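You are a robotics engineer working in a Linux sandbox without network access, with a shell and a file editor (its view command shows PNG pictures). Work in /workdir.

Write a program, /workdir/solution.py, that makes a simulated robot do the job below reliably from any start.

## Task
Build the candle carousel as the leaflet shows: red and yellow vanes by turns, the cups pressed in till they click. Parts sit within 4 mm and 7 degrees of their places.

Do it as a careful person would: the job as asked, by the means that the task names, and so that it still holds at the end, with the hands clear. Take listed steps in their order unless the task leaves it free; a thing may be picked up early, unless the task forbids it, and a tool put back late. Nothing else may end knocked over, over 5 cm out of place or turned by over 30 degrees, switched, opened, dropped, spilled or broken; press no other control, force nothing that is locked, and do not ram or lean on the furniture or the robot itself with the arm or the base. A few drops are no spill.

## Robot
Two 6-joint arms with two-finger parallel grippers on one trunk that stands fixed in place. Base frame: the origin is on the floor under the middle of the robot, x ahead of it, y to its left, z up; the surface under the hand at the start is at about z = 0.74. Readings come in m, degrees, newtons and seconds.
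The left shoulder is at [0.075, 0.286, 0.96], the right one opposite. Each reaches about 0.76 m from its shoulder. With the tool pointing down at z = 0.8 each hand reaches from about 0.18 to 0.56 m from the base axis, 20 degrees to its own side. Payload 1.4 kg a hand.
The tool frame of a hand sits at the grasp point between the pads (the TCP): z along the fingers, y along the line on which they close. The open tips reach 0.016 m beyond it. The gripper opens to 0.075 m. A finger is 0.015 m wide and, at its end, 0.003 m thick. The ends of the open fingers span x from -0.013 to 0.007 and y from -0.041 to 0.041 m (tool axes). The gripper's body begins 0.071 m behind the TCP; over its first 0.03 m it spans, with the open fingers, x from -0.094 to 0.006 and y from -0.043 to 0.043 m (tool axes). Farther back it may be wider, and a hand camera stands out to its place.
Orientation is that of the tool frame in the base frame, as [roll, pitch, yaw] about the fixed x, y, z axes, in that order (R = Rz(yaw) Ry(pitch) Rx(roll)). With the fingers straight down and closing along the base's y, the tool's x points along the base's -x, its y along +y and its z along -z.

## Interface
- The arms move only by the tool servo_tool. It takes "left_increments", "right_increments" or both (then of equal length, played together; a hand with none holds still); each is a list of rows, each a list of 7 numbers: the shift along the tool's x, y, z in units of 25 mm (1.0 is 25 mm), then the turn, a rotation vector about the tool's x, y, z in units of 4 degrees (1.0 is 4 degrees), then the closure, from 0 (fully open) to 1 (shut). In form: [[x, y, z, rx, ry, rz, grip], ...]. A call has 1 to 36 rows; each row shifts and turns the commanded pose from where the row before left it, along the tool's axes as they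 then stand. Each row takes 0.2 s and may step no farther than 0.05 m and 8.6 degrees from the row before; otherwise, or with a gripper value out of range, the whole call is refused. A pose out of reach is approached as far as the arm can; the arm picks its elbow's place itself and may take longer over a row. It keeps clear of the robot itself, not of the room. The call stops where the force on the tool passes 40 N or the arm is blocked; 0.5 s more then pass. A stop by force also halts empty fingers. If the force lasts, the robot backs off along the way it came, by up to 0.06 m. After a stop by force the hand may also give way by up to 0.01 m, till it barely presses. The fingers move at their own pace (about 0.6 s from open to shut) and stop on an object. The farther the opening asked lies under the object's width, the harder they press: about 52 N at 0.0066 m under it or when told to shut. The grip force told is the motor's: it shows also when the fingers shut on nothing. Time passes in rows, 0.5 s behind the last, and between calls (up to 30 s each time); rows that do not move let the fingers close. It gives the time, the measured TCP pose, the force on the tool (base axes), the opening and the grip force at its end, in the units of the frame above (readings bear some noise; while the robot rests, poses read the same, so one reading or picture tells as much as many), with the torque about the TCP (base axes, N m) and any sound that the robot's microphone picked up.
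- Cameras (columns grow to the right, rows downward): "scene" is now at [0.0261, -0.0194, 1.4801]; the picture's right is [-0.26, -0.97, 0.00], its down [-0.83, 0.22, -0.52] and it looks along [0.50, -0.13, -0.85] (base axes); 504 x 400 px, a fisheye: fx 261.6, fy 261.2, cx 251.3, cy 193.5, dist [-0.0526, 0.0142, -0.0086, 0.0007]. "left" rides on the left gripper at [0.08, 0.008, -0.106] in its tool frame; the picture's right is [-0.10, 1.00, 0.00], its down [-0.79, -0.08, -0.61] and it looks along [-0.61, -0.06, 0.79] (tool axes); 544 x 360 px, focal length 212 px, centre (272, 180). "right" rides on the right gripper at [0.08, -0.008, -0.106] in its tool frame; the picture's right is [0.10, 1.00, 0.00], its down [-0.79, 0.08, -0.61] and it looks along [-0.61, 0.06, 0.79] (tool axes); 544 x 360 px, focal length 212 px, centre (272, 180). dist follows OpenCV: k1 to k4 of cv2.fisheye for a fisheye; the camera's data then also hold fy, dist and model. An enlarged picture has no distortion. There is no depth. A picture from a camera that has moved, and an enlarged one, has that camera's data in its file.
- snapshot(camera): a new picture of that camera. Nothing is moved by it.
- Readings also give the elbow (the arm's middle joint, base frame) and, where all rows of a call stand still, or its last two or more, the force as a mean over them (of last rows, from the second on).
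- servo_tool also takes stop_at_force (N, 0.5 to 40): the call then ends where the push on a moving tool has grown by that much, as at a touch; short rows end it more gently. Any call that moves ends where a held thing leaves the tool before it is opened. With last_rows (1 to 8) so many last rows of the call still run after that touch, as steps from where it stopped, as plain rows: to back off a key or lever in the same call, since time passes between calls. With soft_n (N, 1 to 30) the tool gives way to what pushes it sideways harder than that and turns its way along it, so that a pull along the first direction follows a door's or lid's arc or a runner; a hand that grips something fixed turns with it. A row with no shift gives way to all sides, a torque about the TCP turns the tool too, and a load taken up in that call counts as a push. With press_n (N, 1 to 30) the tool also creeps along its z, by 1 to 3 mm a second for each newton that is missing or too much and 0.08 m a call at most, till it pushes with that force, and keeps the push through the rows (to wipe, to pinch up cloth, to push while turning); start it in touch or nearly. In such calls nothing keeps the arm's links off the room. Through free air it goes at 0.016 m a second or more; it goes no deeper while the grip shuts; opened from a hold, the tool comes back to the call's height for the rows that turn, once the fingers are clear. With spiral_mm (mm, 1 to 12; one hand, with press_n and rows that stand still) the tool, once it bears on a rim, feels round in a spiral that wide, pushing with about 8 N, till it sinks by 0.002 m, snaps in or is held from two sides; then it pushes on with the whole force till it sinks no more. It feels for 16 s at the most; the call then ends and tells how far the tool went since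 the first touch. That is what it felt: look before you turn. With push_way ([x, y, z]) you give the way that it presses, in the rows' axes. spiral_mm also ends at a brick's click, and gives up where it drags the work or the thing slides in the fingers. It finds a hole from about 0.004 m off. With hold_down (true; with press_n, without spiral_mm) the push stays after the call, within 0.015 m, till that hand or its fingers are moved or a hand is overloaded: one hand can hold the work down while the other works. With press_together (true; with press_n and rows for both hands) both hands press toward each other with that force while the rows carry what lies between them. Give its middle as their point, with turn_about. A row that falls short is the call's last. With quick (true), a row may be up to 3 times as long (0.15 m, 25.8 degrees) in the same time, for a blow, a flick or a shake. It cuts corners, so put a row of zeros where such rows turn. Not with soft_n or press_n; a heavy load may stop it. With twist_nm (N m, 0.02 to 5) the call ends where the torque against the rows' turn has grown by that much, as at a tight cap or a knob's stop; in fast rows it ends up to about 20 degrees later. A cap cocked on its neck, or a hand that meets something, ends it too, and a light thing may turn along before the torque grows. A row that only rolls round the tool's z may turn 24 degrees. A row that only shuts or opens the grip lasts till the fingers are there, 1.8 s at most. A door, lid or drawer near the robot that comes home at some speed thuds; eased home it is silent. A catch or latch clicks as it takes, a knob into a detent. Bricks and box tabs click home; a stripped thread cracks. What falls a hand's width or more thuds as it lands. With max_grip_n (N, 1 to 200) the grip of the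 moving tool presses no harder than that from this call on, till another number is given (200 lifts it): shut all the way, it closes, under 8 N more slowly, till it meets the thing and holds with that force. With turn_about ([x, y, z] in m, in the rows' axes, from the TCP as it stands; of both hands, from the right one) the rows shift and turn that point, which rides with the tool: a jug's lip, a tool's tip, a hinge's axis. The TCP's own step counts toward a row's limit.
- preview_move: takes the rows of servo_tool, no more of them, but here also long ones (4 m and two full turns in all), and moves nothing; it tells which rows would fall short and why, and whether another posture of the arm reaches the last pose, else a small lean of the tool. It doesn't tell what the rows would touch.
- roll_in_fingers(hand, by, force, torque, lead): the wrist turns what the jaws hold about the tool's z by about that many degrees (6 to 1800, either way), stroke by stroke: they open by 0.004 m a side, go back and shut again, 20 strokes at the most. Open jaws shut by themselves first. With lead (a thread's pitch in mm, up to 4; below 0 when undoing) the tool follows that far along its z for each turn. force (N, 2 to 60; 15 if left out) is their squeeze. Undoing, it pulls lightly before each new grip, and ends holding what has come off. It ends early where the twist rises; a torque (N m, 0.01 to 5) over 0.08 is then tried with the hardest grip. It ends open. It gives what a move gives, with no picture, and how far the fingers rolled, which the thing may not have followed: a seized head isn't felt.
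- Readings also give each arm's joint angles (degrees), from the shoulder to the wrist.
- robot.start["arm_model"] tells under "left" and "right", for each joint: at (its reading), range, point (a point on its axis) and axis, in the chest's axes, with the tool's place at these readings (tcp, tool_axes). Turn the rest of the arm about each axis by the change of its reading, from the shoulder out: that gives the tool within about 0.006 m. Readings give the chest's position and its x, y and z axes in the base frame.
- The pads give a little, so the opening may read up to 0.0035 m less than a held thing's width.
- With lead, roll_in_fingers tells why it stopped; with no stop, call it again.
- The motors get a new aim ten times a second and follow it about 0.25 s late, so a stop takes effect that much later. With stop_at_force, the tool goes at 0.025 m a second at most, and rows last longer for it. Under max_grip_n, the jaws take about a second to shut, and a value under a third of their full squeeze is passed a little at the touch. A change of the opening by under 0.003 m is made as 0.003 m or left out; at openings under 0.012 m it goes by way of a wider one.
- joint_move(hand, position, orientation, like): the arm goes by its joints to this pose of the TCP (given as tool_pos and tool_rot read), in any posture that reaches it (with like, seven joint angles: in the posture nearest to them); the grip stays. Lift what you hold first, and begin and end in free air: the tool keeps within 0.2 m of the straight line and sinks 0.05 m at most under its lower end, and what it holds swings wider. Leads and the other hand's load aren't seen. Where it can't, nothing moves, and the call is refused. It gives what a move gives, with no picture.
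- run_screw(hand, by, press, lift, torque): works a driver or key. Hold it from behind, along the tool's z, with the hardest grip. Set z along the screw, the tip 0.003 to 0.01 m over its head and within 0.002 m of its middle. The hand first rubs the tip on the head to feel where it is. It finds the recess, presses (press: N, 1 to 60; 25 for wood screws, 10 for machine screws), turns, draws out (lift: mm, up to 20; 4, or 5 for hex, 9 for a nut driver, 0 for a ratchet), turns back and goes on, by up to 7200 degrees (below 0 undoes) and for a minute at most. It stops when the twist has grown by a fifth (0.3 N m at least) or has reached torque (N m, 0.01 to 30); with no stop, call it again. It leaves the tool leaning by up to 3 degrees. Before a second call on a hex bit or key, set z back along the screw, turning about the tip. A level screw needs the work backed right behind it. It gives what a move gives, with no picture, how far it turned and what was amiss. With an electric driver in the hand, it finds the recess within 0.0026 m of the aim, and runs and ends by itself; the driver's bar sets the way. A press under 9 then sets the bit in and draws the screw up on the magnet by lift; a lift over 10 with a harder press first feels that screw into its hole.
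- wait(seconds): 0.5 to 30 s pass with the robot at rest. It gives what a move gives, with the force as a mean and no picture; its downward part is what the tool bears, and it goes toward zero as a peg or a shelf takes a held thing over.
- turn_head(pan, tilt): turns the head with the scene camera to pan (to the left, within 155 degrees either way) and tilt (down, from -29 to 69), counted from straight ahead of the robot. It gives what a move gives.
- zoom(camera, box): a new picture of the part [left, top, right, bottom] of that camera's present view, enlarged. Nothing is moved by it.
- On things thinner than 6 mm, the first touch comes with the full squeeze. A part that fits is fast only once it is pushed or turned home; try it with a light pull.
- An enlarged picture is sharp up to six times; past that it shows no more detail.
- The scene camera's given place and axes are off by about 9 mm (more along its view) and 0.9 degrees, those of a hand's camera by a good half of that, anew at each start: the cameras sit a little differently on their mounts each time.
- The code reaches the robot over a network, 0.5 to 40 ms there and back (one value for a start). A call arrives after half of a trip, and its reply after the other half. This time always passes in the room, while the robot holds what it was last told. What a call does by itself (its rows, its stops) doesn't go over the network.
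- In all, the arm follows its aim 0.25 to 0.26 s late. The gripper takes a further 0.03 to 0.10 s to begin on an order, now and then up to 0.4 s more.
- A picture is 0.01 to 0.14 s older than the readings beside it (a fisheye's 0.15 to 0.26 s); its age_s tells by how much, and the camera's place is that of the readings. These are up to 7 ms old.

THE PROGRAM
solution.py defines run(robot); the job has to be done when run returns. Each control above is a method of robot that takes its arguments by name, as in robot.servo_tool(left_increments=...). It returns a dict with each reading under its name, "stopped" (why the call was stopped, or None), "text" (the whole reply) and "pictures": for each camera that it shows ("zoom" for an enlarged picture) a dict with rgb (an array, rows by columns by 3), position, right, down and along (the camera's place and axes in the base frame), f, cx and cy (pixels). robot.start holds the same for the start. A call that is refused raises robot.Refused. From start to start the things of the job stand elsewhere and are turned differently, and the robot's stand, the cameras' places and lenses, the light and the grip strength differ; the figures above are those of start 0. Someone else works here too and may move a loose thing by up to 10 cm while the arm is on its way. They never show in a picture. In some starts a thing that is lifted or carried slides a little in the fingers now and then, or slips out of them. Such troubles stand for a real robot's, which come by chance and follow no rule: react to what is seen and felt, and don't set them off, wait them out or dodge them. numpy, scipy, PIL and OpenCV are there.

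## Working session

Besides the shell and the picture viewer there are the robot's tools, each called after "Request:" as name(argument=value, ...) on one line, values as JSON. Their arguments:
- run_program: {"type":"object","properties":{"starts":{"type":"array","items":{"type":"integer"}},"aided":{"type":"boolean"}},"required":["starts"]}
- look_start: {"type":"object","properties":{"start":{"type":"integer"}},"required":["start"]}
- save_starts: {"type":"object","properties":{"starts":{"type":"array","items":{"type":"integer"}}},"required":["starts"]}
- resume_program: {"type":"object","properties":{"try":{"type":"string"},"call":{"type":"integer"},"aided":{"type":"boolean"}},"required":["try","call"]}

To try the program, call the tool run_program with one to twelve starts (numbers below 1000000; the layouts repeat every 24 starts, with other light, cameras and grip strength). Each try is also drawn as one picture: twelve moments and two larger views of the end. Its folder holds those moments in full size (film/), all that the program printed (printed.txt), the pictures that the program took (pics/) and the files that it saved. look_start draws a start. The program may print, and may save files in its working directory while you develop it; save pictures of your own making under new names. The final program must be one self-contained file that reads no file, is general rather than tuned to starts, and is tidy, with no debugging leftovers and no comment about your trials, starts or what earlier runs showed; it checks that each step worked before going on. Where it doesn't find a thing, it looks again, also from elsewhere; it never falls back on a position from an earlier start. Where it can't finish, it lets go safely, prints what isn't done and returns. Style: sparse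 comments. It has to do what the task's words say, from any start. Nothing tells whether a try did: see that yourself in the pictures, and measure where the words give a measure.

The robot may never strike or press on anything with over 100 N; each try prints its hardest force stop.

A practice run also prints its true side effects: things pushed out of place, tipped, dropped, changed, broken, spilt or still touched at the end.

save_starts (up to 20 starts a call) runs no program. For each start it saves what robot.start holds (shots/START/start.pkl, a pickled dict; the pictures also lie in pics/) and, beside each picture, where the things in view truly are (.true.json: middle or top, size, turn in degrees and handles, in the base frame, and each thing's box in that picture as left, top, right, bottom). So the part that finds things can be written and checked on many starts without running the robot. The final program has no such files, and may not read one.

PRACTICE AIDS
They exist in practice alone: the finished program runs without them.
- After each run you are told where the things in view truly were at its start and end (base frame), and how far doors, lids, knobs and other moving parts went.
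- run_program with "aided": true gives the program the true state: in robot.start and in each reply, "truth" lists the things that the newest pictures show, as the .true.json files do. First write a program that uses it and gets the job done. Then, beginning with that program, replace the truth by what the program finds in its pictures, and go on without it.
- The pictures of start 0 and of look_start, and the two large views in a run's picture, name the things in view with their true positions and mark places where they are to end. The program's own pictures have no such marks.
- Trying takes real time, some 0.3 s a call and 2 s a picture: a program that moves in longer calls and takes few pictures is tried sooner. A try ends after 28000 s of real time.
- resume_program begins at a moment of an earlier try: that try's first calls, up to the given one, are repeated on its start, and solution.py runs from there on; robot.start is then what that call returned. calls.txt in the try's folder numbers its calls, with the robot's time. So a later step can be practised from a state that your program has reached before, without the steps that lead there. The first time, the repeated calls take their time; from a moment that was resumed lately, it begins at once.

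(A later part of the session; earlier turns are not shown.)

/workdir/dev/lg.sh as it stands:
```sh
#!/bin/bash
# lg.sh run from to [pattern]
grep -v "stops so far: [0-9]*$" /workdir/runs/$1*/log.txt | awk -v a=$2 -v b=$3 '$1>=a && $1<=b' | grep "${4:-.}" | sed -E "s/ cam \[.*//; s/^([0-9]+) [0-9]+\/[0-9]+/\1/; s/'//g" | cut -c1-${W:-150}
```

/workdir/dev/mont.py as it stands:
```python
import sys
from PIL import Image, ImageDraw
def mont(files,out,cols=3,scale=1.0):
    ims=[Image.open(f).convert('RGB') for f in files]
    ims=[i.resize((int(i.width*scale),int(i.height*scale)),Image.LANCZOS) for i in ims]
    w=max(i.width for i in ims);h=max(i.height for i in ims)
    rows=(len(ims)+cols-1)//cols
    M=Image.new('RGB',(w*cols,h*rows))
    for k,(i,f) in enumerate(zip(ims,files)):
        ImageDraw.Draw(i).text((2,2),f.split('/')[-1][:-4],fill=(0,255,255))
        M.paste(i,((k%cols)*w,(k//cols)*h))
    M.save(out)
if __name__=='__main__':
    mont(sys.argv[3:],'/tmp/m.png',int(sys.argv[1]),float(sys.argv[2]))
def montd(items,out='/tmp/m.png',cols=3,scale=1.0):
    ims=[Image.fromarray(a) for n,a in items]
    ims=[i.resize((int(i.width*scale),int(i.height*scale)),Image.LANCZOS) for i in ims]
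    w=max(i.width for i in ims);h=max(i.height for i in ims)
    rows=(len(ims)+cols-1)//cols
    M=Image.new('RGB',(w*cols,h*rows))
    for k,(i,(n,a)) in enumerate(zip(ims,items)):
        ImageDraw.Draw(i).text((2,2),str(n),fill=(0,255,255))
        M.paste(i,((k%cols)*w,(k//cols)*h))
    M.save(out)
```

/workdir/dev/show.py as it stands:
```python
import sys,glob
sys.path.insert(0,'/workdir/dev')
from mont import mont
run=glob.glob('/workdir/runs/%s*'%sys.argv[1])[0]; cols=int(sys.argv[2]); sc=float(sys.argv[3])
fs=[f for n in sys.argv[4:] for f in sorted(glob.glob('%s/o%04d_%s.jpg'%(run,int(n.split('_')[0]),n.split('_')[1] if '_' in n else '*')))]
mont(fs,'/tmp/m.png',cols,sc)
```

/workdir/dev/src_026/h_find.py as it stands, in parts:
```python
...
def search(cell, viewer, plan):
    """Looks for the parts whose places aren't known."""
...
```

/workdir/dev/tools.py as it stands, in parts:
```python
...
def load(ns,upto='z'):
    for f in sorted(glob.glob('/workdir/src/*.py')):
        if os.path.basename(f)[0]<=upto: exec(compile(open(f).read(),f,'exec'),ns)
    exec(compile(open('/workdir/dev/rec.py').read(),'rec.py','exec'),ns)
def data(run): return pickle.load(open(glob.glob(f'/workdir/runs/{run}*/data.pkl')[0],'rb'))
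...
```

```bash
cd /workdir; for s in 14 18 19 3; do grep -h "VANE\|TRIAL\|TROUBLE" runs/027_start$s/log.txt | sed -E 's/^([0-9]+) [0-9]+\/[0-9]+/\1/; s/TRIAL (.) \[[^]]*\]/\1/' | cut -c1-190; done
```

```text
72 VANE red vane [0.57 -0.27 0.76] right 4.80 [2.1 -0.0 34.8] 8.29
92 A sq 25.4 F0 [0.40 -0.20 0.10] F [0.8 0.4 -1.9] tool [-1.7 -0.1 3.2 -0.0 0.5 0.0] vane [-3.0 -2.0 2.0] 3 3 rack
105 B sq 8.0 F0 [-1.8 -0.8 0.1] F [-0.30 0.20 -0.40] tool [1.2 0.5 10.8 -0.2 0.7 0.1] vane [1.0 -1.0 15.0] 3 4 rack
116 C sq 25.0 F0 [0.8 0.6 1.1] F [-1.6 0.6 0.0] tool [2.2 0.3 16.4 -0.0 -0.6 -0.2] vane [2.0 1.0 19.0] 3 3 rack
129 D sq 8.4 F0 [-2.4 0.8 2.5] F [-1.4 0.4 -0.1] tool [-2.0 -1.7 8.0 -1.0 1.3 -0.4] vane [-2.0 0.0 8.0] 55 52 rack
142 A sq 21.7 F0 [0.4 0.6 2.3] F [-1.5 0.4 -0.2] tool [-5.5 1.1 10.8 0.2 2.0 -0.2] vane [-6.0 3.0 10.0] 55 55 rack
156 B sq 8.6 F0 [0.9 0.2 2.0] F [-0.60 0.10 1.00] tool [-2.2 -0.3 9.2 -0.2 0.9 0.2] vane [-2.0 1.0 8.0] 53 55 rack
165 TROUBLE the right hand doesn't reach that far
173 VANE red vane [0.52 0.32 0.77] left 4.80 [4.0 0.0 35.0] 3.48
187 A sq 58.8 F0 [-0.80 -0.50 0.20] F [-1.0 -0.1 -4.7] tool [-0.9 -0.6 3.4 -0.2 0.3 -0.0] vane [0.0 0.0 3.0] 3 4 rack
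199 B sq 7.5 F0 [-0.10 -0.40 -0.20] F [-0.3 -0.2 -2.4] tool [-0.3 -0.3 2.6 -0.2 0.4 -0.2] vane [0.0 0.0 2.0] 3 3 rack
209 C sq 24.6 F0 [-1.00 0.10 -0.20] F [-1.7 -0.4 -0.4] tool [-0.6 -1.9 9.9 -0.6 -0.1 0.1] vane [-1.0 -1.0 11.0] 3 4 rack
221 D sq 8.6 F0 [0.30 0.10 0.30] F [-1.00 0.40 -0.10] tool [-1.4 -0.6 10.0 -0.2 0.0 0.0] vane [-1.0 -1.0 12.0] 3 4 rack
233 A sq 25.1 F0 [-1.2 -0.3 0.1] F [-0.5 -0.2 -1.4] tool [0.4 -0.2 9.9 -0.1 0.6 0.0] vane [0.0 0.0 9.0] 3 2 rack
244 B sq 8.5 F0 [-0.10 0.00 0.60] F [-1.1 -0.1 -0.9] tool [-0.2 0.1 7.2 0.0 0.5 -0.0] vane [0.0 1.0 6.0] 2 2 rack
253 C sq 25.5 F0 [-1.2 0.4 0.5] F [-1.3 0.1 0.0] tool [0.2 -0.5 7.8 -0.2 0.0 -0.1] vane [-1.0 1.0 8.0] 3 1 rack
265 D sq 8.5 F0 [-1.6 -0.4 -0.2] F [-0.30 0.10 0.00] tool [-0.0 0.4 12.1 0.2 -0.2 -0.1] vane [-1.0 0.0 14.0] 3 1 rack
278 A sq 25.6 F0 [1.8 1.0 -0.7] F [0.3 0.5 -1.7] tool [-1.1 -0.2 3.4 -0.1 0.2 -0.0] vane [-1.0 -2.0 3.0] 2 1 rack
291 B sq 8.2 F0 [0.6 -0.4 1.2] F [0.50 0.40 -0.70] tool [-0.0 -0.1 7.7 -0.1 0.5 -0.1] vane [0.0 -2.0 7.0] 3 3 rack
301 C sq 24.7 F0 [0.50 0.00 0.10] F [-0.40 -0.90 0.20] tool [1.4 -1.0 10.7 -0.4 -0.2 -0.2] vane [1.0 -1.0 12.0] 4 3 rack
314 D sq 8.3 F0 [-1.00 -0.80 0.90] F [-0.70 -0.10 0.10] tool [-1.1 -0.3 8.0 0.1 -0.0 -0.1] vane [-1.0 -1.0 10.0] 5 3 rack
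320 VANE yellow vane [0.52 0.24 0.77] left 4.80 [4.0 0.0 35.0] 3.26
337 A sq 25.5 F0 [-1.5 0.5 0.6] F [0.5 0.1 -1.7] tool [0.8 -0.0 9.2 0.1 0.6 0.0] vane [0.0 0.0 8.0] 3 2 rack
351 B sq 8.8 F0 [-0.80 -0.40 -0.30] F [0.8 -0.8 -1.1] tool [0.9 0.1 11.1 -0.1 0.1 0.0] vane [0.0 0.0 11.0] 3 2 rack
362 C sq 25.4 F0 [0.10 0.80 0.90] F [-0.30 0.00 0.10] tool [1.3 -0.6 13.4 -0.4 -0.5 -0.1] vane [1.0 1.0 15.0] 3 1 rack
375 D sq 8.4 F0 [0.60 0.80 -0.50] F [-2.5 0.0 0.1] tool [-0.2 -0.7 12.8 0.2 -0.5 -0.2] vane [0.0 -1.0 14.0] 3 1 rack
388 A sq 25.7 F0 [-0.80 0.10 0.40] F [1.2 0.7 -0.1] tool [0.0 -0.0 9.7 0.0 0.1 -0.1] vane [0.0 0.0 9.0] 3 1 rack
402 B sq 8.4 F0 [-2.3 -0.3 0.0] F [-0.60 0.00 -0.80] tool [0.2 -0.4 9.6 -0.1 0.3 -0.1] vane [0.0 0.0 9.0] 2 1 rack
412 C sq 25.3 F0 [0.00 -0.50 -0.90] F [-1.1 0.9 0.4] tool [1.3 0.4 14.1 0.1 -0.3 -0.5] vane [1.0 0.0 15.0] 2 1 rack
424 D sq 8.5 F0 [-0.70 -0.80 0.10] F [-1.1 0.2 0.5] tool [0.7 0.1 11.5 -0.2 0.1 -0.0] vane [1.0 3.0 13.0] 5 3 rack
428 TROUBLE the yellow vane isn't where it was
72 VANE red vane [0.55 -0.32 0.76] right 1.50 [89.1 -2.2 28.5] 64.19
87 A sq 27.3 F0 [-1.3 0.9 1.8] F [2.1 -0.2 -2.2] tool [-0.7 0.3 4.9 -0.0 -0.0 -0.1] vane [-1.0 0.0 4.0] 2 2 rack
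99 B sq 6.8 F0 [0.2 0.2 1.9] F [2.1 0.4 -0.9] tool [-0.6 0.3 3.3 -0.0 -0.3 0.1] vane [0.0 0.0 2.0] 3 2 rack
110 C sq 51.8 F0 [1.6 -0.8 0.3] F [-1.2 1.8 -0.1] tool [-0.9 -0.7 5.6 -0.8 -0.2 0.0] vane [0.0 0.0 6.0] 3 2 rack
123 D sq 7.1 F0 [-1.0 0.9 1.4] F [2.1 -1.0 -0.3] tool [1.2 -2.0 8.6 -0.6 0.2 -0.2] vane [1.0 -1.0 8.0] 2 2 rack
136 A sq 26.8 F0 [1.00 0.40 0.70] F [-0.6 -0.4 -1.3] tool [0.2 -0.6 9.2 -0.2 0.6 0.0] vane [0.0 0.0 10.0] 2 2 rack
150 B sq 7.5 F0 [-0.5 1.1 -0.7] F [1.1 -0.4 -1.6] tool [0.1 -0.2 8.8 0.1 0.5 0.1] vane [0.0 1.0 10.0] 3 2 rack
162 C sq 51.9 F0 [-0.7 1.4 1.5] F [-1.5 1.3 -0.6] tool [0.0 -1.8 5.2 -1.3 0.0 -0.0] vane [0.0 1.0 5.0] 3 4 rack
174 D sq 7.7 F0 [-2.5 3.9 0.2] F [0.4 1.2 -0.6] tool [0.2 -1.7 4.9 -1.0 0.0 0.1] vane [0.0 0.0 4.0] 2 3 rack
185 A sq 26.9 F0 [-1.6 0.3 -0.2] F [2.6 -1.1 -2.8] tool [-0.5 0.2 2.9 -0.2 -0.8 0.4] vane [0.00 -1.00 1.00] 2 3 rack
198 B sq 7.4 F0 [0.70 -0.50 0.40] F [1.0 -0.9 -2.1] tool [-0.6 -0.3 4.9 -0.4 -0.5 0.7] vane [0.00 -1.00 1.00] 3 3 rack
210 C sq 26.7 F0 [1.8 -2.5 0.1] F [-0.30 0.20 -0.40] tool [4.8 -1.8 17.8 -0.8 -1.1 -0.2] vane [6.0 0.0 17.0] 3 6 rack
214 TROUBLE the red vane isn't where it was
221 VANE red vane [0.50 0.25 0.77] left 4.80 [4.0 -0.0 35.0] 3.35
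235 A sq 27.2 F0 [0.0 -0.7 1.4] F [0.40 0.30 0.00] tool [-0.2 0.4 8.9 0.1 0.1 -0.2] vane [-1.0 0.0 8.0] 3 1 rack
248 B sq 7.4 F0 [0.40 -0.80 -0.20] F [-0.20 -0.80 -0.10] tool [-0.5 0.0 9.1 0.0 0.2 -0.0] vane [-1.0 0.0 10.0] 3 1 rack
257 C sq 27.3 F0 [1.3 -0.6 1.0] F [-0.70 0.00 0.00] tool [-0.3 -0.1 12.7 -0.0 -0.2 0.0] vane [0.0 0.0 13.0] 3 1 rack
268 D sq 7.5 F0 [1.7 0.6 -0.1] F [-0.50 -0.30 0.00] tool [0.6 -0.2 12.1 -0.0 -0.1 0.0] vane [1.0 1.0 13.0] 3 1 rack
279 A sq 25.0 F0 [0.10 0.10 -0.30] F [0.3 -0.2 -3.5] tool [-0.7 0.2 2.8 0.0 0.2 -0.1] vane [0.00 1.00 1.00] 3 4 rack
290 B sq 7.8 F0 [-1.9 0.2 0.3] F [0.9 0.8 -2.5] tool [-0.3 0.3 2.3 0.1 0.1 -0.0] vane [0.00 0.00 0.00] 3 4 rack
302 C sq 26.8 F0 [-0.60 1.00 0.30] F [-0.3 0.3 -1.5] tool [-0.4 -2.3 3.3 -0.8 0.1 0.1] vane [0.0 0.0 4.0] 4 3 rack
314 D sq 7.7 F0 [0.00 -0.10 -0.20] F [-1.1 0.8 -0.5] tool [-1.4 -2.1 4.0 -0.7 0.1 -0.1] vane [0.0 1.0 6.0] 3 4 rack
325 A sq 27.2 F0 [-0.50 -0.20 0.60] F [0.0 0.3 -2.3] tool [-0.6 0.1 2.6 0.0 0.1 -0.0] vane [0.0 3.0 1.0] 3 2 rack
336 B sq 7.4 F0 [0.10 0.40 -0.10] F [-0.5 -0.1 -2.7] tool [-0.8 0.4 2.3 0.1 0.2 -0.1] vane [0.0 2.0 1.0] 3 2 rack
345 C sq 26.7 F0 [-0.7 1.5 -0.5] F [-1.2 0.6 0.4] tool [-0.7 -0.9 11.3 -0.3 -0.3 0.0] vane [-1.0 2.0 13.0] 3 1 rack
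356 D sq 7.5 F0 [0.70 0.50 1.00] F [-1.7 0.2 0.9] tool [-1.3 0.4 8.3 0.1 0.4 -0.1] vane [-1.0 3.0 10.0] 3 2 rack
362 VANE yellow vane [0.49 0.18 0.77] right 1.50 [90.1 -2.5 28.7] 62.83
384 A sq 27.2 F0 [0.10 -0.50 0.40] F [2.5 2.1 -1.5] tool [0.9 -2.2 2.4 -1.1 0.0 -0.8] vane [0.00 0.00 1.00] 3 3 rack
398 B sq 8.5 F0 [-0.4 -1.6 1.6] F [1.3 0.0 -1.1] tool [-0.6 -0.7 1.9 -0.0 -0.2 -0.0] vane [0.00 -1.00 1.00] 1 2 rack
410 C sq 27.7 F0 [-2.3 0.0 0.7] F [2.1 2.9 -0.7] tool [0.6 -0.0 6.3 -0.1 0.2 -0.1] vane [0.0 0.0 6.0] 3 3 rack
423 D sq 7.7 F0 [1.5 0.7 0.4] F [2.1 0.7 -1.0] tool [-0.7 -1.1 8.1 -0.7 0.9 -0.3] vane [-1.0 0.0 10.0] 4 5 rack
427 TROUBLE the right hand doesn't reach that far
69 VANE red vane [0.61 -0.30 0.76] right 1.50 [49.6 -7.5 31.6] 64.09
89 A sq 26.6 F0 [-2.3 0.0 -0.4] F [1.5 0.2 -2.6] tool [-0.8 -1.0 2.6 -0.9 0.1 -0.2] vane [-2.0 2.0 2.0] 2 3 rack
102 B sq 7.1 F0 [0.20 -0.90 0.30] F [1.2 -1.1 -1.0] tool [-1.1 -0.0 3.6 -0.4 -0.3 0.1] vane [-1.0 -1.0 3.0] 3 4 rack
114 C sq 27.1 F0 [-0.70 -0.60 0.10] F [2.5 0.1 -0.7] tool [1.5 -2.1 2.9 -1.0 -0.5 -0.5] vane [2.0 -3.0 3.0] 4 4 rack
125 D sq 7.5 F0 [0.10 -1.00 1.00] F [0.50 0.10 0.10] tool [0.0 -1.0 1.1 -0.7 -0.0 -0.4] vane [0.00 -1.00 0.00] 6 6 rack
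138 A sq 26.8 F0 [-1.1 0.5 0.3] F [1.5 0.6 -1.5] tool [-0.2 -0.0 7.1 -0.2 -0.4 0.2] vane [-1.0 1.0 6.0] 6 2 rack
151 B sq 6.9 F0 [0.90 0.00 -0.10] F [0.6 -1.5 -2.7] tool [-1.1 -0.3 3.0 -0.3 0.3 0.2] vane [-1.0 0.0 3.0] 3 4 rack
161 C sq 26.6 F0 [-0.40 0.30 0.60] F [0.90 -0.60 -0.50] tool [0.2 -2.0 8.1 -1.1 0.3 -0.3] vane [0.0 1.0 10.0] 4 5 rack
173 D sq 7.1 F0 [1.1 -0.1 0.4] F [0.50 -0.10 -0.40] tool [-0.4 -1.8 3.1 -1.0 0.3 -0.1] vane [-1.0 1.0 3.0] 5 6 rack
184 A sq 26.3 F0 [-1.4 1.6 -1.2] F [-0.3 -0.4 -1.7] tool [-1.0 -0.8 3.0 -0.6 0.3 0.2] vane [-2.0 0.0 3.0] 5 4 rack
198 B sq 7.4 F0 [0.70 0.10 -0.10] F [2.6 -1.2 -2.2] tool [-0.3 -0.4 2.6 -0.3 0.0 -0.0] vane [-1.0 0.0 2.0] 4 3 rack
209 C sq 27.1 F0 [0.00 -0.30 0.10] F [-0.90 0.90 0.60] tool [-0.8 -0.7 6.7 -0.3 0.3 -0.1] vane [-1.0 0.0 8.0] 3 2 rack
221 D sq 7.1 F0 [1.7 -1.4 2.2] F [1.1 -0.6 0.5] tool [-0.4 -0.9 5.9 -0.6 0.3 0.1] vane [-1.0 1.0 6.0] 3 1 rack
227 VANE red vane [0.58 0.30 0.77] left 4.80 [2.1 -0.0 34.8] 9.29
244 A sq 50.2 F0 [-3.0 -1.1 0.5] F [0.3 -0.2 -2.5] tool [-0.1 -0.9 2.8 -0.3 -0.0 0.2] vane [0.0 -2.0 1.0] 3 4 rack
257 B sq 8.0 F0 [1.4 0.3 1.2] F [-1.00 -0.30 -0.80] tool [-1.1 -0.0 5.0 0.0 0.4 0.2] vane [0.0 -1.0 5.0] 3 3 rack
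267 C sq 26.3 F0 [1.2 -0.7 0.5] F [-0.80 0.30 0.20] tool [-0.2 -0.1 11.4 0.0 0.2 0.2] vane [0.0 -2.0 12.0] 3 3 rack
278 D sq 7.7 F0 [0.20 -0.70 0.20] F [-0.60 0.30 0.80] tool [-0.3 -0.4 13.1 -0.1 -0.2 0.0] vane [0.0 -1.0 17.0] 4 5 rack
282 TROUBLE the red vane isn't where it was
290 VANE yellow vane [0.58 0.23 0.77] left 4.80 [2.1 0.0 34.8] 9.25
307 A sq 26.8 F0 [0.80 0.10 0.80] F [0.90 0.90 0.00] tool [-0.1 0.1 10.7 0.1 0.2 0.0] vane [0.0 2.0 10.0] 3 2 rack
320 B sq 7.7 F0 [1.4 1.3 0.6] F [1.1 -0.7 -0.5] tool [-0.2 -0.1 4.2 -0.0 0.1 -0.0] vane [0.0 2.0 3.0] 2 1 rack
332 C sq 26.4 F0 [-1.3 -0.3 0.1] F [-1.8 -0.5 0.2] tool [1.9 -0.6 15.3 -0.1 -0.5 -0.1] vane [2.0 1.0 17.0] 3 2 rack
336 TROUBLE the yellow vane isn't where it was
67 VANE red vane [0.56 0.38 0.77] left 4.80 [2.1 -0.0 34.8] 9.21
83 A sq 27.5 F0 [-0.50 -0.20 0.40] F [0.5 1.0 -2.6] tool [-1.0 -0.3 1.4 -0.1 0.3 -0.1] vane [-1.00 1.00 0.00] 3 4 rack
94 B sq 8.2 F0 [-0.7 0.4 1.7] F [0.4 1.0 -1.6] tool [-0.3 -0.3 1.4 -0.1 0.1 -0.1] vane [-1.00 0.00 0.00] 3 4 rack
106 C sq 27.7 F0 [-1.2 0.5 0.3] F [-0.4 -0.4 -1.2] tool [-0.5 -1.5 5.3 -0.5 0.2 0.1] vane [-1.0 1.0 6.0] 3 4 rack
117 D sq 8.1 F0 [-0.2 1.8 -0.8] F [-0.30 0.20 -0.40] tool [-0.6 -0.6 4.9 -0.1 0.4 0.1] vane [0.0 0.0 6.0] 3 4 rack
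129 A sq 27.5 F0 [0.70 0.20 0.70] F [-0.3 0.4 -5.0] tool [-0.1 -1.1 2.1 -0.4 0.2 -0.1] vane [0.00 -1.00 1.00] 3 4 rack
142 B sq 8.3 F0 [0.10 -0.50 0.00] F [1.1 0.1 -1.1] tool [-0.1 -0.3 2.4 -0.1 0.0 -0.1] vane [0.0 0.0 2.0] 3 4 rack
152 C sq 28.6 F0 [1.4 -0.2 -0.3] F [-0.80 -0.20 -0.10] tool [-0.3 -1.3 8.5 -0.4 0.2 -0.3] vane [0.0 -2.0 9.0] 3 4 rack
164 D sq 6.2 F0 [-1.2 0.2 -0.2] F [0.80 0.00 -0.90] tool [-0.2 -0.7 9.7 -0.3 0.3 -0.1] vane [-1.0 -1.0 11.0] 3 3 rack
175 A sq 54.0 F0 [-1.1 0.7 1.3] F [0.50 0.70 -0.20] tool [0.8 0.0 8.3 -0.1 0.3 -0.0] vane [0.0 1.0 8.0] 4 4 rack
187 B sq 8.5 F0 [-2.3 -0.9 0.8] F [0.7 0.3 -1.9] tool [-0.2 0.9 3.8 -0.1 0.1 0.1] vane [0.0 2.0 3.0] 5 5 rack
196 C sq 28.0 F0 [-0.90 0.10 -0.20] F [-0.70 0.10 -0.20] tool [-0.1 -1.4 4.6 -0.5 0.1 -0.1] vane [0.0 2.0 6.0] 6 6 rack
209 D sq 7.9 F0 [-0.7 -1.3 -0.6] F [-1.6 0.6 -0.1] tool [0.1 -0.4 11.4 -0.2 0.1 -0.2] vane [0.0 1.0 14.0] 7 7 rack
215 VANE red vane [0.62 -0.20 0.76] right 4.80 [2.5 0.0 36.5] 27.92
231 A sq 27.8 F0 [1.00 0.60 0.30] F [-0.90 0.40 -1.00] tool [-7.6 -1.6 1.9 -0.4 2.1 -0.1] vane [-9.0 1.0 0.0] 3 4 rack
243 B sq 7.9 F0 [0.40 -0.20 0.10] F [0.7 0.0 -1.3] tool [-1.1 -0.2 7.3 -0.1 0.6 0.1] vane [-1.0 3.0 8.0] 3 2 rack
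254 C sq 28.0 F0 [-1.5 0.3 -1.0] F [-1.00 -0.10 0.20] tool [-1.1 -0.9 9.2 -0.3 0.3 -0.1] vane [-2.0 3.0 9.0] 3 2 rack
267 D sq 7.8 F0 [-0.20 -0.20 -0.70] F [-1.1 -0.3 0.2] tool [-1.4 -1.2 7.8 -0.4 0.4 0.0] vane [-3.0 2.0 9.0] 4 3 rack
280 A sq 27.7 F0 [-0.70 0.20 0.10] F [-0.5 0.6 -2.6] tool [-6.8 -1.6 3.3 -0.5 2.3 -0.1] vane [-9.0 2.0 1.0] 4 5 rack
294 B sq 6.4 F0 [-0.40 -0.30 -0.60] F [1.3 0.5 -0.2] tool [0.2 -0.6 8.5 -0.0 0.2 -0.0] vane [0.0 2.0 9.0] 4 3 rack
306 C sq 28.1 F0 [-0.20 -0.30 0.10] F [-1.1 0.2 -0.2] tool [1.1 -0.1 9.9 0.1 -0.1 0.2] vane [1.0 2.0 11.0] 5 4 rack
310 TROUBLE the red vane isn't where it was
318 VANE yellow vane [0.62 -0.13 0.76] right 1.50 [69.2 -8.1 32.0] 61.15
320 TROUBLE the yellow vane isn't where it was
326 VANE yellow vane [0.56 0.30 0.77] left 4.80 [2.1 0.0 34.8] 9.22
340 A sq 28.3 F0 [-1.7 0.2 -0.1] F [0.8 0.5 -2.6] tool [-0.5 -0.0 2.9 0.0 0.2 0.0] vane [-1.0 2.0 1.0] 3 3 rack
354 B sq 6.5 F0 [-0.60 0.80 0.40] F [0.40 0.30 -0.90] tool [0.2 -0.0 5.9 0.0 0.1 0.0] vane [-1.0 3.0 6.0] 3 2 rack
366 C sq 28.4 F0 [-2.1 0.4 0.0] F [-0.50 0.90 -0.90] tool [-0.6 -1.1 2.1 -0.4 0.3 -0.3] vane [0.0 1.0 3.0] 1 1 rack
379 D sq 7.9 F0 [-0.30 -0.60 0.20] F [-0.20 -0.10 0.20] tool [-0.7 0.3 10.1 0.1 0.3 -0.2] vane [0.0 2.0 12.0] 3 1 rack
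391 A sq 28.0 F0 [-0.70 -0.10 0.90] F [-0.3 -1.0 -4.2] tool [-1.5 -0.5 2.4 -0.2 0.5 -0.1] vane [-1.00 0.00 1.00] 3 4 rack
403 B sq 8.5 F0 [-0.50 0.20 0.60] F [-0.3 0.0 -3.9] tool [-0.5 0.0 4.4 0.0 0.4 -0.1] vane [-1.0 0.0 4.0] 3 4 rack
412 C sq 28.0 F0 [-0.7 -0.3 2.2] F [-2.2 0.6 -2.2] tool [-1.6 -0.9 2.2 -0.3 0.2 0.1] vane [-2.0 0.0 2.0] 4 5 rack
425 D sq 7.7 F0 [0.20 1.00 -0.40] F [-1.5 0.4 0.0] tool [2.2 -0.8 14.2 0.1 -0.3 0.2] vane [3.0 0.0 17.0] 4 4 rack
429 TROUBLE the yellow vane isn't where it was
```

```bash
cd /workdir; python3 - <<'E'
import pickle,sys,glob,numpy as np,re,collections
np.set_printoptions(precision=1,suppress=True,linewidth=200)
R=collections.defaultdict(list)
for d in sorted(glob.glob('/workdir/runs/026*')+glob.glob('/workdir/runs/02[34]*')):
    try: L={l[4]:l for l in pickle.load(open(d+'/data.pkl','rb'))['L']}
    except Exception: continue
    route=None
    for line in open(d+'/log.txt'):
        w=line.split()
        if 'ROUTE' in line: route=line
        if len(w)>2 and w[2]=='closed' and route and ' loose ' in route:
            h='left' if re.search('loose left',route) else 'right'; n=int(w[0])
            k=next((k for k in range(n,n+8) if k in L and L[k][0]=='wait'),None)
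            if k: R[w[3]].append(L[k][2][h+'_contact_force'][2])
            route=None
for k,v in R.items(): print(k,np.sort(v))
E
W=200 dev/lg.sh 026_start16 960 1130 | grep -v "seated?\|enter\|bear\|misfit\|over\|down" | cut -c1-200
```

```text
turntable [-2.9 -2.6 -2.5 -2.3 -2.3 -2.3 -1.8 -1.8 -1.7 -1.3 -1.3 -0.9]
pumpkin [-2.  -1.8 -1.6 -1.5 -1.5 -1.3 -1.3 -1.3 -1.2 -1.2 -1.2 -1.2 -1.1 -1.1 -1.1 -1.  -1.  -0.9 -0.9 -0.9 -0.7 -0.7 -0.7 -0.7 -0.7 -0.6 -0.6 -0.6 -0.6 -0.6 -0.5 -0.5 -0.4 -0.4 -0.2 -0.1  0.   0.2  0.3]
cup [-2.3 -2.  -1.7 -1.7 -1.6 -1.6 -1.6 -1.6 -1.5 -1.5 -1.5 -1.5 -1.5 -1.5 -1.4 -1.4 -1.4 -1.3 -1.2 -1.2 -1.2 -1.1 -1.1 -1.  -1.  -1.  -1.  -0.8 -0.8 -0.8 -0.7 -0.7 -0.7 -0.6 -0.5 -0.5 -0.4 -0.4 -0.4
  0.2  0.2  0.3]
candle [-2.  -1.9 -1.8 -1.6 -1.4 -1.3 -1.3 -1.3 -1.3 -1.2 -1.2 -1.2 -1.2 -1.1 -1.  -0.9 -0.9 -0.9 -0.9 -0.9 -0.8 -0.8 -0.7 -0.6 -0.5 -0.5 -0.5 -0.3 -0.3 -0.3 -0.2 -0.2 -0.1 -0.1 -0.1  0.2]
hub [-1.5 -1.2 -1.1 -1.1 -1.  -0.9 -0.9 -0.7 -0.7 -0.6 -0.3 -0.3 -0.1  0.1]
red [-3.8 -3.4 -1.8 -1.6 -1.5 -1.5 -1.4 -1.4 -1.4 -1.3 -1.3 -1.3 -1.2 -1.1 -1.1 -0.9 -0.8 -0.8 -0.8 -0.7 -0.7 -0.7 -0.6 -0.6 -0.5 -0.5 -0.4 -0.4 -0.4 -0.3 -0.3 -0.2 -0.1 -0.1  0.   0.2  0.3  0.4]
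yellow [-5.2 -1.7 -1.5 -1.3 -1.3 -1.2 -1.2 -1.1 -1.1 -1.  -0.8 -0.8 -0.7 -0.7 -0.7 -0.7 -0.6 -0.5 -0.5 -0.4 -0.4 -0.3 -0.3 -0.3 -0.2 -0.1 -0.1  0.   0.   0.   0.2]
960 CHECKPOINT 960 
960 ROUTE yellow vane 3.27 loose right 1.28 [2.1 0.0 34.8] meet left 0.59 0 lean 51.91 85.34
962 closer yellow vane 0.64 [-1.3 2.8 0.3 0.1 -0.1 0.3]
968 at grasp [0.11 -0.24 -0.12 -0.42 0.09 0.21]
969 closed yellow vane 4.20 4.80 29.30
973 load 0.49 [-7.6 1.1 -2.8 -2.7 -15.3 1.7] 4.20
974 CHECKPOINT 974 
974 ROUTE yellow vane 2.18 held right 0.00 [3.4 0.5 31.0] meet left 0.91 0 lean 52.01 90.36
978 observe [yellow vane] [0.09 0.33] 0 [0.5 0.1 -0.6 -0.9 -2.4 0.3]
978 TROUBLE the yellow vane isnt where it should be in the fingers
981 load 0.66 [-14.6 2.3 -3.4 -4.9 -19.9 -1.4] 4.20
987 carousel [0.74 0.68 0.79 0.67 0.74 0.68 0.74 0.59 0.69 0.59 0.62 0.68 0.84 0.74 0.76 0.82 0.92] [0.44 0.01] [64.2, 166.4, 61.4]
988 CHECKPOINT 988 
988 ROUTE yellow vane 4.21 held right 0.00 [-1.0 0.8 31.4] meet left 2.36 60 lean 30.00 85.15
988 CRANK 60 60 18 left 0.81 [0.35 0.05 0.97] 25.36
994 at grasp [-0.22 -0.79 0.38 -0.49 -0.05 0.53]
1005 carousel [0.73 0.68 0.80 0.66 0.72 0.66 0.68 0.44 0.73 0.65 0.65 0.70 0.75 0.87 0.82 0.77 0.86] [0.44 0.01] [64.2, 166.8, 119.7]
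1006 CHECKPOINT 1006 
1006 ROUTE yellow vane 3.78 held right 0.00 [-1.0 0.8 31.4] meet left 1.74 0 lean 30.03 84.71
1010 observe [yellow vane] [0.12 0.64] 0 [2.8 1.3 0.1 -0.3 -0.4 3.6]
1016 at grasp [-0.4 -0.1 -1.3 0.1 0.4 -0.1]
1017 closed yellow vane 0.00 1.50 40.60
1023 load 0.19 [-66.2 1.8 -26.2 -2.9 -46.0 -1.3] 0.00
1023 TROUBLE the yellow vane isnt in the fingers
1024 load 0.23 [-68.5 3.8 -28.1 -2.5 -47.8 -4.7] 0.00
1030 carousel [0.74 0.68 0.78 0.68 0.73 0.67 0.75 0.50 0.76 0.66 0.43 0.71 0.74 0.87 0.82 0.77 0.86] [0.44 0.01] [64.2, 166.1, 119.7]
1032 CHECKPOINT 1032 
1032 ROUTE yellow vane 3.20 loose right 1.21 [10.2 0.0 13.7] meet left 0.49 0 lean 63.70 70.70
1034 closer yellow vane 0.38 [-3.7 -2.9 2.2 -0.3 0.8 0.0]
1034 TROUBLE the yellow vane isnt where it was
1040 carousel [0.73 0.67 0.79 0.66 0.75 0.65 0.73 0.50 0.74 0.65 0.43 0.72 0.74 0.87 0.82 0.76 0.86] [0.44 0.01] [64.2, 166.1, 119.7]
1042 CHECKPOINT 1042 
1042 slew? [0.42 0.00 0.83] -80.00 None 0.96 0.96
1042 slew? [0.42 0.00 0.83] -110.00 None 0.96 0.96
1042 slew? [0.42 0.00 0.83] -140.00 None 0.96 0.96
1042 ROUTE yellow vane 5.34 loose left 2.66 [54.6 8.6 22.1] meet right 1.27 0 lean 72.97 39.80
1044 closer yellow vane 0.21 [102.2 102.9 0.5 -139.1 89.8 -2.9]
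1044 TROUBLE the yellow vane isnt where it was
1051 carousel [0.73 0.67 0.77 0.68 0.73 0.63 0.76 0.50 0.75 0.66 0.43 0.71 0.75 0.87 0.82 0.78 0.85] [0.44 0.01] [64.1, 166.1, 119.7]
1053 CHECKPOINT 1053 
1053 ROUTE yellow vane 3.22 loose left 1.00 [17.8 0.0 13.7] meet right 0.91 60 lean 34.44 70.66
1053 CRANK 60 60 13 left 0.75 [0.44 0.11 0.97] 40.24
1058 at grasp [0.1 0.3 1.6 0.2 0.2 0.3]
1069 carousel [0.73 0.67 0.76 0.69 0.76 0.63 0.76 0.30 0.48 0.59 0.32 0.65 0.73 0.79 0.84 0.84 0.85] [0.44 0.01] [64.1, -73.6, 178.3]
1069 changed yellow vane
1071 CHECKPOINT 1071 
1071 ROUTE yellow vane 2.14 loose left 0.86 [57.6 -0.4 27.5]  left 1.28 -40 lean 62.90 84.96
1071 CRANK -40 -40 -15 left 0.72 [0.35 -0.03 0.97] 33.63
1077 at grasp [0.86 -0.63 -0.71 0.17 0.08 -0.10]
1087 carousel [0.72 0.74 0.76 0.64 0.10 0.66 0.79 0.42 0.75 0.66 0.69 0.71 0.74 0.87 0.83 0.69 0.85] [0.44 0.01] [64.0, 166.3, 136.8]
1087 changed yellow vane
1089 CHECKPOINT 1089 
1089 ROUTE yellow vane 2.99 loose right 1.14 [5.9 0.0 13.2] meet left 0.56 0 lean 38.65 63.62
1091 closer yellow vane 0.60 [-1.4 -2.1 3.4 0.0 0.7 -0.3]
1095 at grasp [-0.3 1.5 -0.5 0.1 0.0 0.0]
1096 closed yellow vane 4.50 4.80 27.70
1100 load 0.56 [3.7 -0.4 6.1 2.3 -50.7 0.2] 4.50
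1101 CHECKPOINT 1101 
1101 TROUBLE there is no way to bring the yellow vane to its place
1102 load 0.65 [-6.0 0.1 -4.2 4.0 8.5 0.4] 4.50
1107 carousel [0.70 0.80 0.77 0.66 0.07 0.64 0.79 0.60 0.74 0.67 0.66 0.72 0.73 0.87 0.85 0.76 0.84] [0.44 0.01] [64.0, 165.8, 136.2]
1108 CHECKPOINT 1108 
1108 TROUBLE there is no way to bring the yellow vane to its place
1109 load 0.58 [-0.5 0.0 -4.2 1.5 8.4 -0.0] 4.50
1113 carousel [0.71 0.73 0.78 0.65 0.08 0.65 0.80 0.61 0.73 0.64 0.66 0.70 0.75 0.87 0.85 0.76 0.83] [0.44 0.01] [64.0, 165.7, 136.2]
1114 CHECKPOINT 1114 
1116 load 0.48 [10.3 -0.7 2.2 -1.9 -14.6 1.7] 4.50
1128 carousel [0.71 0.80 0.77 0.66 0.07 0.64 0.78 0.61 0.74 0.65 0.66 0.71 0.74 0.87 0.85 0.76 0.83] [0.44 0.01] [64.1, 165.8, 136.2]
```

```bash
cd /workdir; python3 dev/show.py 026_start16 4 0.8 962 973 978 981 1010 1023 1034 1044 1091 1100
```

```text
(no output)
```

View /tmp/m.png

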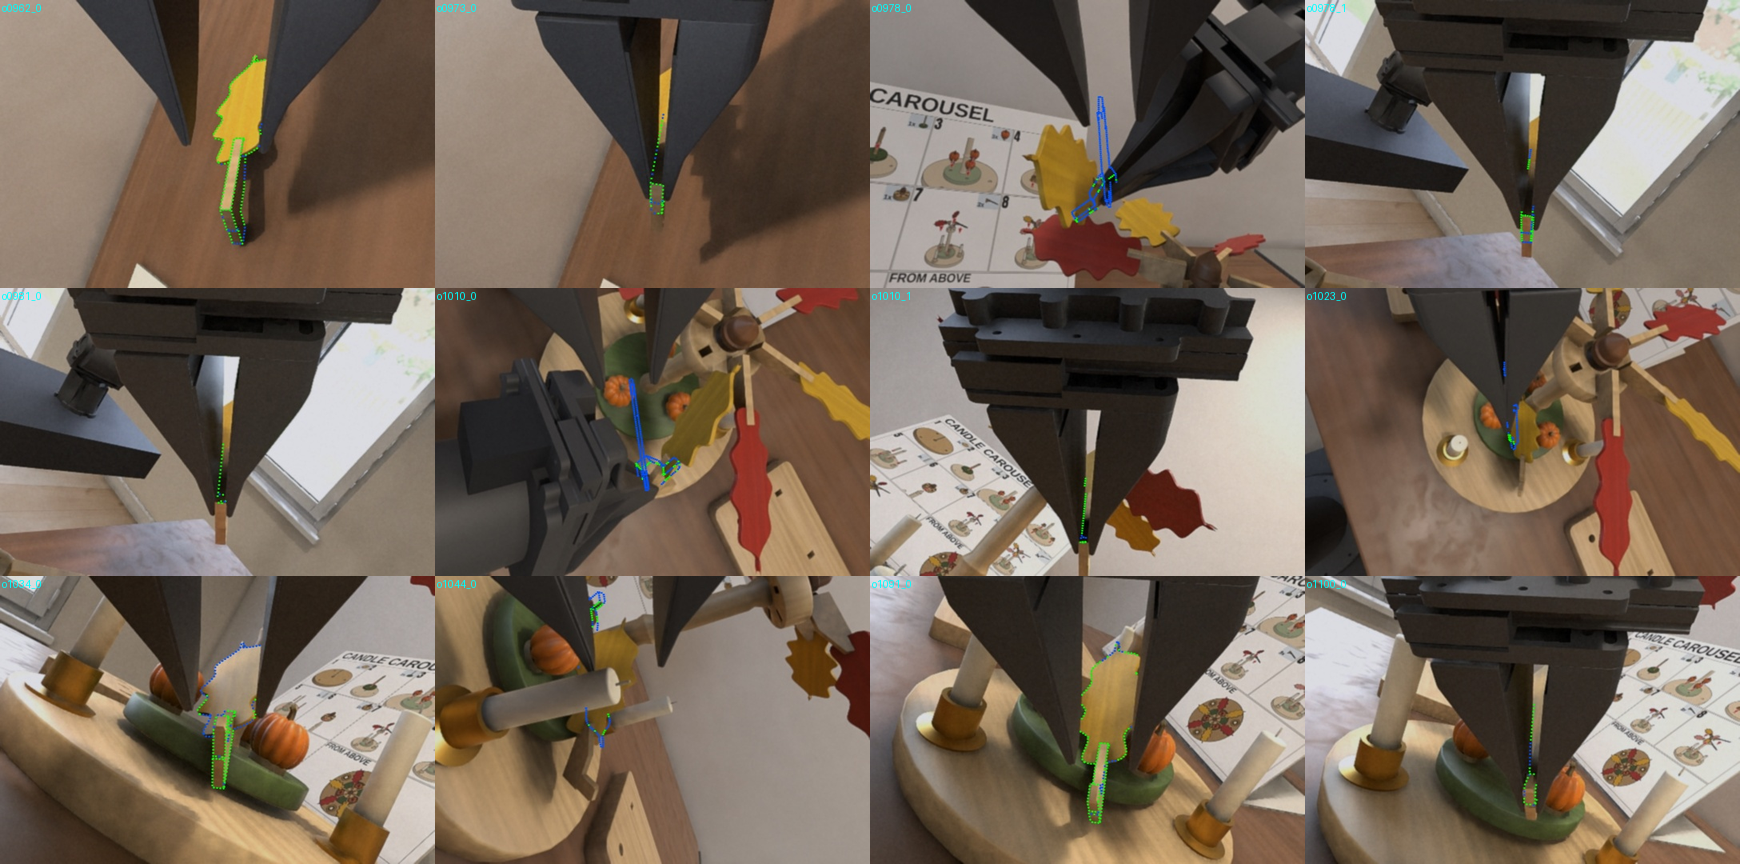

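```bash
cd /workdir; cat src/c_fit.py
```

```text
# ---------------------------------------------------------------- fitting shapes to pictures

class Picture:
    """A picture without distortion; an enlarged one is turned against its camera, whose given pose is `whole`."""

    def __init__(self, data, gains=(1, 1, 1), whole=None):
        self.rgb = cv2.GaussianBlur(np.asarray(data["rgb"], np.float32), (0, 0), 0.8) * np.float32(gains)
        self.f, self.centre = data["f"], np.array([data["cx"], data["cy"]]) - 0.5
        self.size = np.array(self.rgb.shape[1::-1])
        self.told = camera_pose(data)
        self.turned = np.eye(4) if whole is None else frame(R=whole[:3, :3].T @ self.told[:3, :3])

    def project(self, P):
        return P[..., :2] / np.maximum(P[..., 2:], 1e-3) * self.f + self.centre

    def ray(self, u):
        u = (np.asarray(u, float) - self.centre) / self.f
        return unit(np.concatenate([u, np.ones(u.shape[:-1] + (1,))], -1))

    def holds(self, u, margin=3):
        return ((u > margin) & (u < self.size - 1 - margin)).all(-1)

    def sample(self, u, image=None):
        u = np.float32(u)
        return cv2.remap(self.rgb if image is None else image, u[..., 0], u[..., 1], cv2.INTER_LINEAR,
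                         borderMode=cv2.BORDER_REPLICATE)


def lens_of(data):
    return {**data, "rgb": None, "size": np.array(data["rgb"].shape[1::-1], float)}


def camera_pose(data):
    axes = np.array([data["right"], data["down"], data["along"]], float).T
    return frame(data["position"], Rotation.from_matrix(axes).as_matrix())


class Guess:
    """A pose being estimated, with what was known of it before; without that it is fixed."""

    def __init__(self, pose, known=None, favour=0.0, holder=None):
        self.pose, self.prior, self.known = pose.copy(), pose.copy(), known
        self.favour, self.holder = favour, holder
        self.covariance = np.zeros((6, 6))


class Sight:
    """One shape, at `seat` on the body, in one picture; `screens` are the things that may hide it."""

    def __init__(self, picture, camera, shape, body, screens=(), count=220, seat=np.eye(4)):
        self.picture, self.camera, self.shape, self.body = picture, camera, shape, body
        self.screens, self.count, self.seat = screens, count, seat
        self.points = np.zeros((0, 3))
        self.score = self.gain = 0.0

    def lens(self):
        return self.camera.pose @ self.picture.turned

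    def relative(self):
        return inv(self.lens()) @ self.body.pose @ self.seat

    def trace(self):
        """Spreads points over the edges that the camera should see."""
        pic, T = self.picture, self.relative()
        eye = inv(T)[:3, 3]
        ends, outward, solid, edge = [], [], [], []
        for i, s in enumerate(self.shape.drawn):
            keep, out = s.seen_edges(eye)
            ends.append(s.vertices[s.edges[keep]])
            outward.append(out)
            solid.append(np.full(len(keep), i))
            edge.append(keep)
        ends, outward, solid, edge = (np.concatenate(x) for x in (ends, outward, solid, edge))
        seen = apply(T, ends)
        u = pic.project(seen)
        step = u[:, 1] - u[:, 0]
        usable = (seen[..., 2] > 0.02).all(1) & (u.max(1) > 0).all(1) & (u.min(1) < pic.size).all(1)
        length = np.linalg.norm(step, axis=1) * usable
        weight = length * np.array([3.0 if s.paint == "hole" else 1.0 for s in self.shape.drawn])[solid]
        total = np.cumsum(weight)
        self.spacing = max(2.0, total[-1] / self.count)
        at = np.arange(self.spacing / 2, total[-1], self.spacing)
        k = np.searchsorted(total, at)
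        t = (1 - (total[k] - at) / weight[k])[:, None]
        P = ends[k, 0] * (1 - t) + ends[k, 1] * t
        keep = pic.holds(pic.project(apply(T, P)))
        keep[keep] = ~self.shape.blocks(eye, P[keep])
        self.unscreened = int(keep.sum())
        world = apply(self.body.pose @ self.seat, P)
        for screen in self.screens:
            if keep.any():
                back = inv(screen.pose)
                keep[keep] = ~screen.shape.blocks(apply(back, self.camera.pose[:3, 3]), apply(back, world[keep]),
                                                  2 * MM, -0.4 * MM)
        k, self.points, self.along = k[keep], P[keep], t[keep]
        self.solid, self.edge = solid[k], edge[k]
        self.rough = np.array([s.rough for s in self.shape.drawn])[self.solid]
        normal = unit(step[k][:, ::-1] * [1, -1])
        self.pixels = pic.project(apply(T, self.points))
        side = ((pic.project(apply(T, self.points + 1e-4 * outward[k])) - self.pixels) * normal).sum(1)
        self.normal = normal * np.where(side < 0, -1, 1)[:, None]
        self.rim = np.abs(outward[k]).sum(1) > 0

    def strength(self, reach):
        """How much each place along each point's normal looks like that point's edge."""
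        steps = np.arange(-reach - 3, reach + 4)
        line = self.pixels[:, None] + self.normal[:, None] * steps[:, None]
        aside = 1.5 * self.normal[:, None, ::-1] * [1, -1]
        colour = (self.picture.sample(line - aside) + self.picture.sample(line) + self.picture.sample(line + aside)) / 3
        slope = (colour[:, 4:-2] - colour[:, 2:-4]) / 2
        grey = slope.mean(-1)
        size = np.sqrt(grey ** 2 + 2 * ((slope - grey[..., None]) ** 2).sum(-1))
        inner, outer = colour[:, :-6], colour[:, 6:]
        contrast = size / (1.5 + 0.012 * (inner + outer).mean(-1))
        trust = np.ones_like(size)
        for i in np.unique(self.solid):
            m = self.solid == i
            trust[m] = plausible(self.shape.drawn[i].paint, inner[m], outer[m], self.rim[m, None])
        return size, trust * contrast ** 2 / (1 + contrast ** 2)

    def match(self, reach):
        self.trace()
        if not len(self.points):
            return
        size, quality = self.strength(reach)
        a, b, c = size[:, :-2], size[:, 1:-1], size[:, 2:]
        quality = quality[:, 1:-1] * ((b >= a) & (b > c)) * (0.6 + 0.4 * b / (size.max(1, keepdims=True) + 1e-6))
        offset = np.arange(1 - reach, reach) + 0.5 * (a - c) / np.minimum(a - 2 * b + c, -1e-6)
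        best = np.argsort(-quality, axis=1)[:, :4]
        self.quality = np.take_along_axis(quality, best, 1)
        self.offset = np.take_along_axis(offset, best, 1) * (self.quality > 0)

    def pull(self, sigma):
        """Residuals in pixels, their weights, and how they change with a nudge of the body or the camera."""
        X = apply(self.relative(), self.points)
        miss = self.offset - ((self.picture.project(X) - self.pixels) * self.normal).sum(1)[:, None]
        scale = self.picture.f / X[:, 2]
        rough = ((self.rough + 0.1 * MM) * scale)[:, None]
        like = self.quality * np.exp(-0.5 * miss ** 2 / (sigma ** 2 + rough ** 2))
        total = like.sum(1) + 1e-9
        self.support = (self.quality * np.exp(-0.5 * miss ** 2 / (1.4 ** 2 + rough ** 2))).max(1)
        self.score = float(self.support.mean())
        self.gain = (self.score + self.body.favour - 0.35) * len(X) * self.spacing
        grad = np.c_[self.normal, -(self.normal * X[:, :2]).sum(1) / X[:, 2]] * scale[:, None]
        grad = grad @ self.lens()[:3, :3].T
        lever = apply(self.seat, self.points) @ self.body.pose[:3, :3].T
        sight = X @ self.lens()[:3, :3].T
        noise = 0.6 ** 2 + (self.rough * scale) ** 2 + (0.25 * sigma) ** 2
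        weight = total / (total + 0.15) / noise * min(1.0, 50 / len(X), self.spacing / 8)
        return (like * miss).sum(1) / total, weight, np.c_[grad, cross(lever, grad)], -np.c_[grad, cross(sight, grad)]


def adjust(sights, reaches=(12, 6, 4)):
    """Moves the free poses until the shapes' edges lie on the pictures' edges."""
    free = list({id(g): g for s in sights for g in (s.camera, s.body) if g.known is not None}.values())
    slot = {id(g): slice(6 * i, 6 * i + 6) for i, g in enumerate(free)}
    for reach in reaches:
        for s in sights:
            s.match(reach)
            s.score = s.gain = 0.0
        for sigma in np.maximum(1.0, reach * np.array([0.5, 0.35, 0.25, 0.2])):
            H, b = np.zeros((6 * len(free),) * 2), np.zeros(6 * len(free))
            for g in free:
                H[slot[id(g)], slot[id(g)]] += g.known
                b[slot[id(g)]] += g.known @ gap(g.prior, g.pose)
            for s in sights:
                if len(s.points):
                    residual, weight, by_body, by_camera = s.pull(sigma)
                    J = np.zeros((len(residual), len(b)))
                    for g, part in ((s.body, by_body), (s.camera, by_camera)):
                        if g.known is not None:
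                            J[:, slot[id(g)]] += part
                    H += J.T @ (J * weight[:, None])
                    b += J.T @ (residual * weight)
            covariance = np.linalg.inv(H)
            step = covariance @ b
            for g in free:
                g.pose = nudge(g.pose, step[slot[id(g)]])
                g.covariance = covariance[slot[id(g)], slot[id(g)]]


def slide(sight, reach):
    """The shift in pixels that best lays the shape's edges on the picture, by trying all up to `reach`."""
    sight.trace()
    if len(sight.points) < 10:
        return np.zeros(2)
    pic = sight.picture
    shrink = max(1, int(np.ceil(reach / 16)))
    small = cv2.GaussianBlur(pic.rgb, (0, 0), 0.7 * shrink)
    ticks = np.arange(-reach, reach + 1, shrink)
    shifts = np.stack(np.meshgrid(ticks, ticks), -1).reshape(-1, 2)
    m = slice(None, None, max(1, len(sight.points) // 100))
    at = sight.pixels[m, None] + shifts
    out = sight.normal[m, None] * (1 + shrink)
    inner, outer = pic.sample(at - out, small), pic.sample(at + out, small)
    contrast = np.linalg.norm(inner - outer, axis=-1) / (12 + 0.12 * (inner + outer).mean(-1))
    quality = contrast ** 2 / (1 + contrast ** 2)
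    solid, rim = sight.solid[m], sight.rim[m]
    for i in np.unique(solid):
        k = solid == i
        quality[k] *= plausible(sight.shape.drawn[i].paint, inner[k], outer[k], rim[k, None])
    total = np.where(pic.holds(at), quality, 0.2).mean(0) * (1 - 0.05 * (shifts ** 2).sum(1) / reach ** 2)
    return shifts[np.argmax(total)].astype(float)


def snap_to(sight, reach, mover, level=False):
    """Moves the body or the camera by the best shift, across the line of sight or on the level."""
    du = slide(sight, reach)
    if len(sight.points):
        depth = apply(sight.relative(), sight.points)[:, 2].mean()
        d = sight.lens()[:3, :2] @ du * depth / sight.picture.f
        ray = unit(apply(sight.body.pose @ sight.seat, sight.points.mean(0)) - sight.camera.pose[:3, 3])
        if level and ray[2] < -0.45:
            d = d - ray * d[2] / ray[2]
        mover.pose = shift(*(d if mover is sight.body else -d)) @ mover.pose
```

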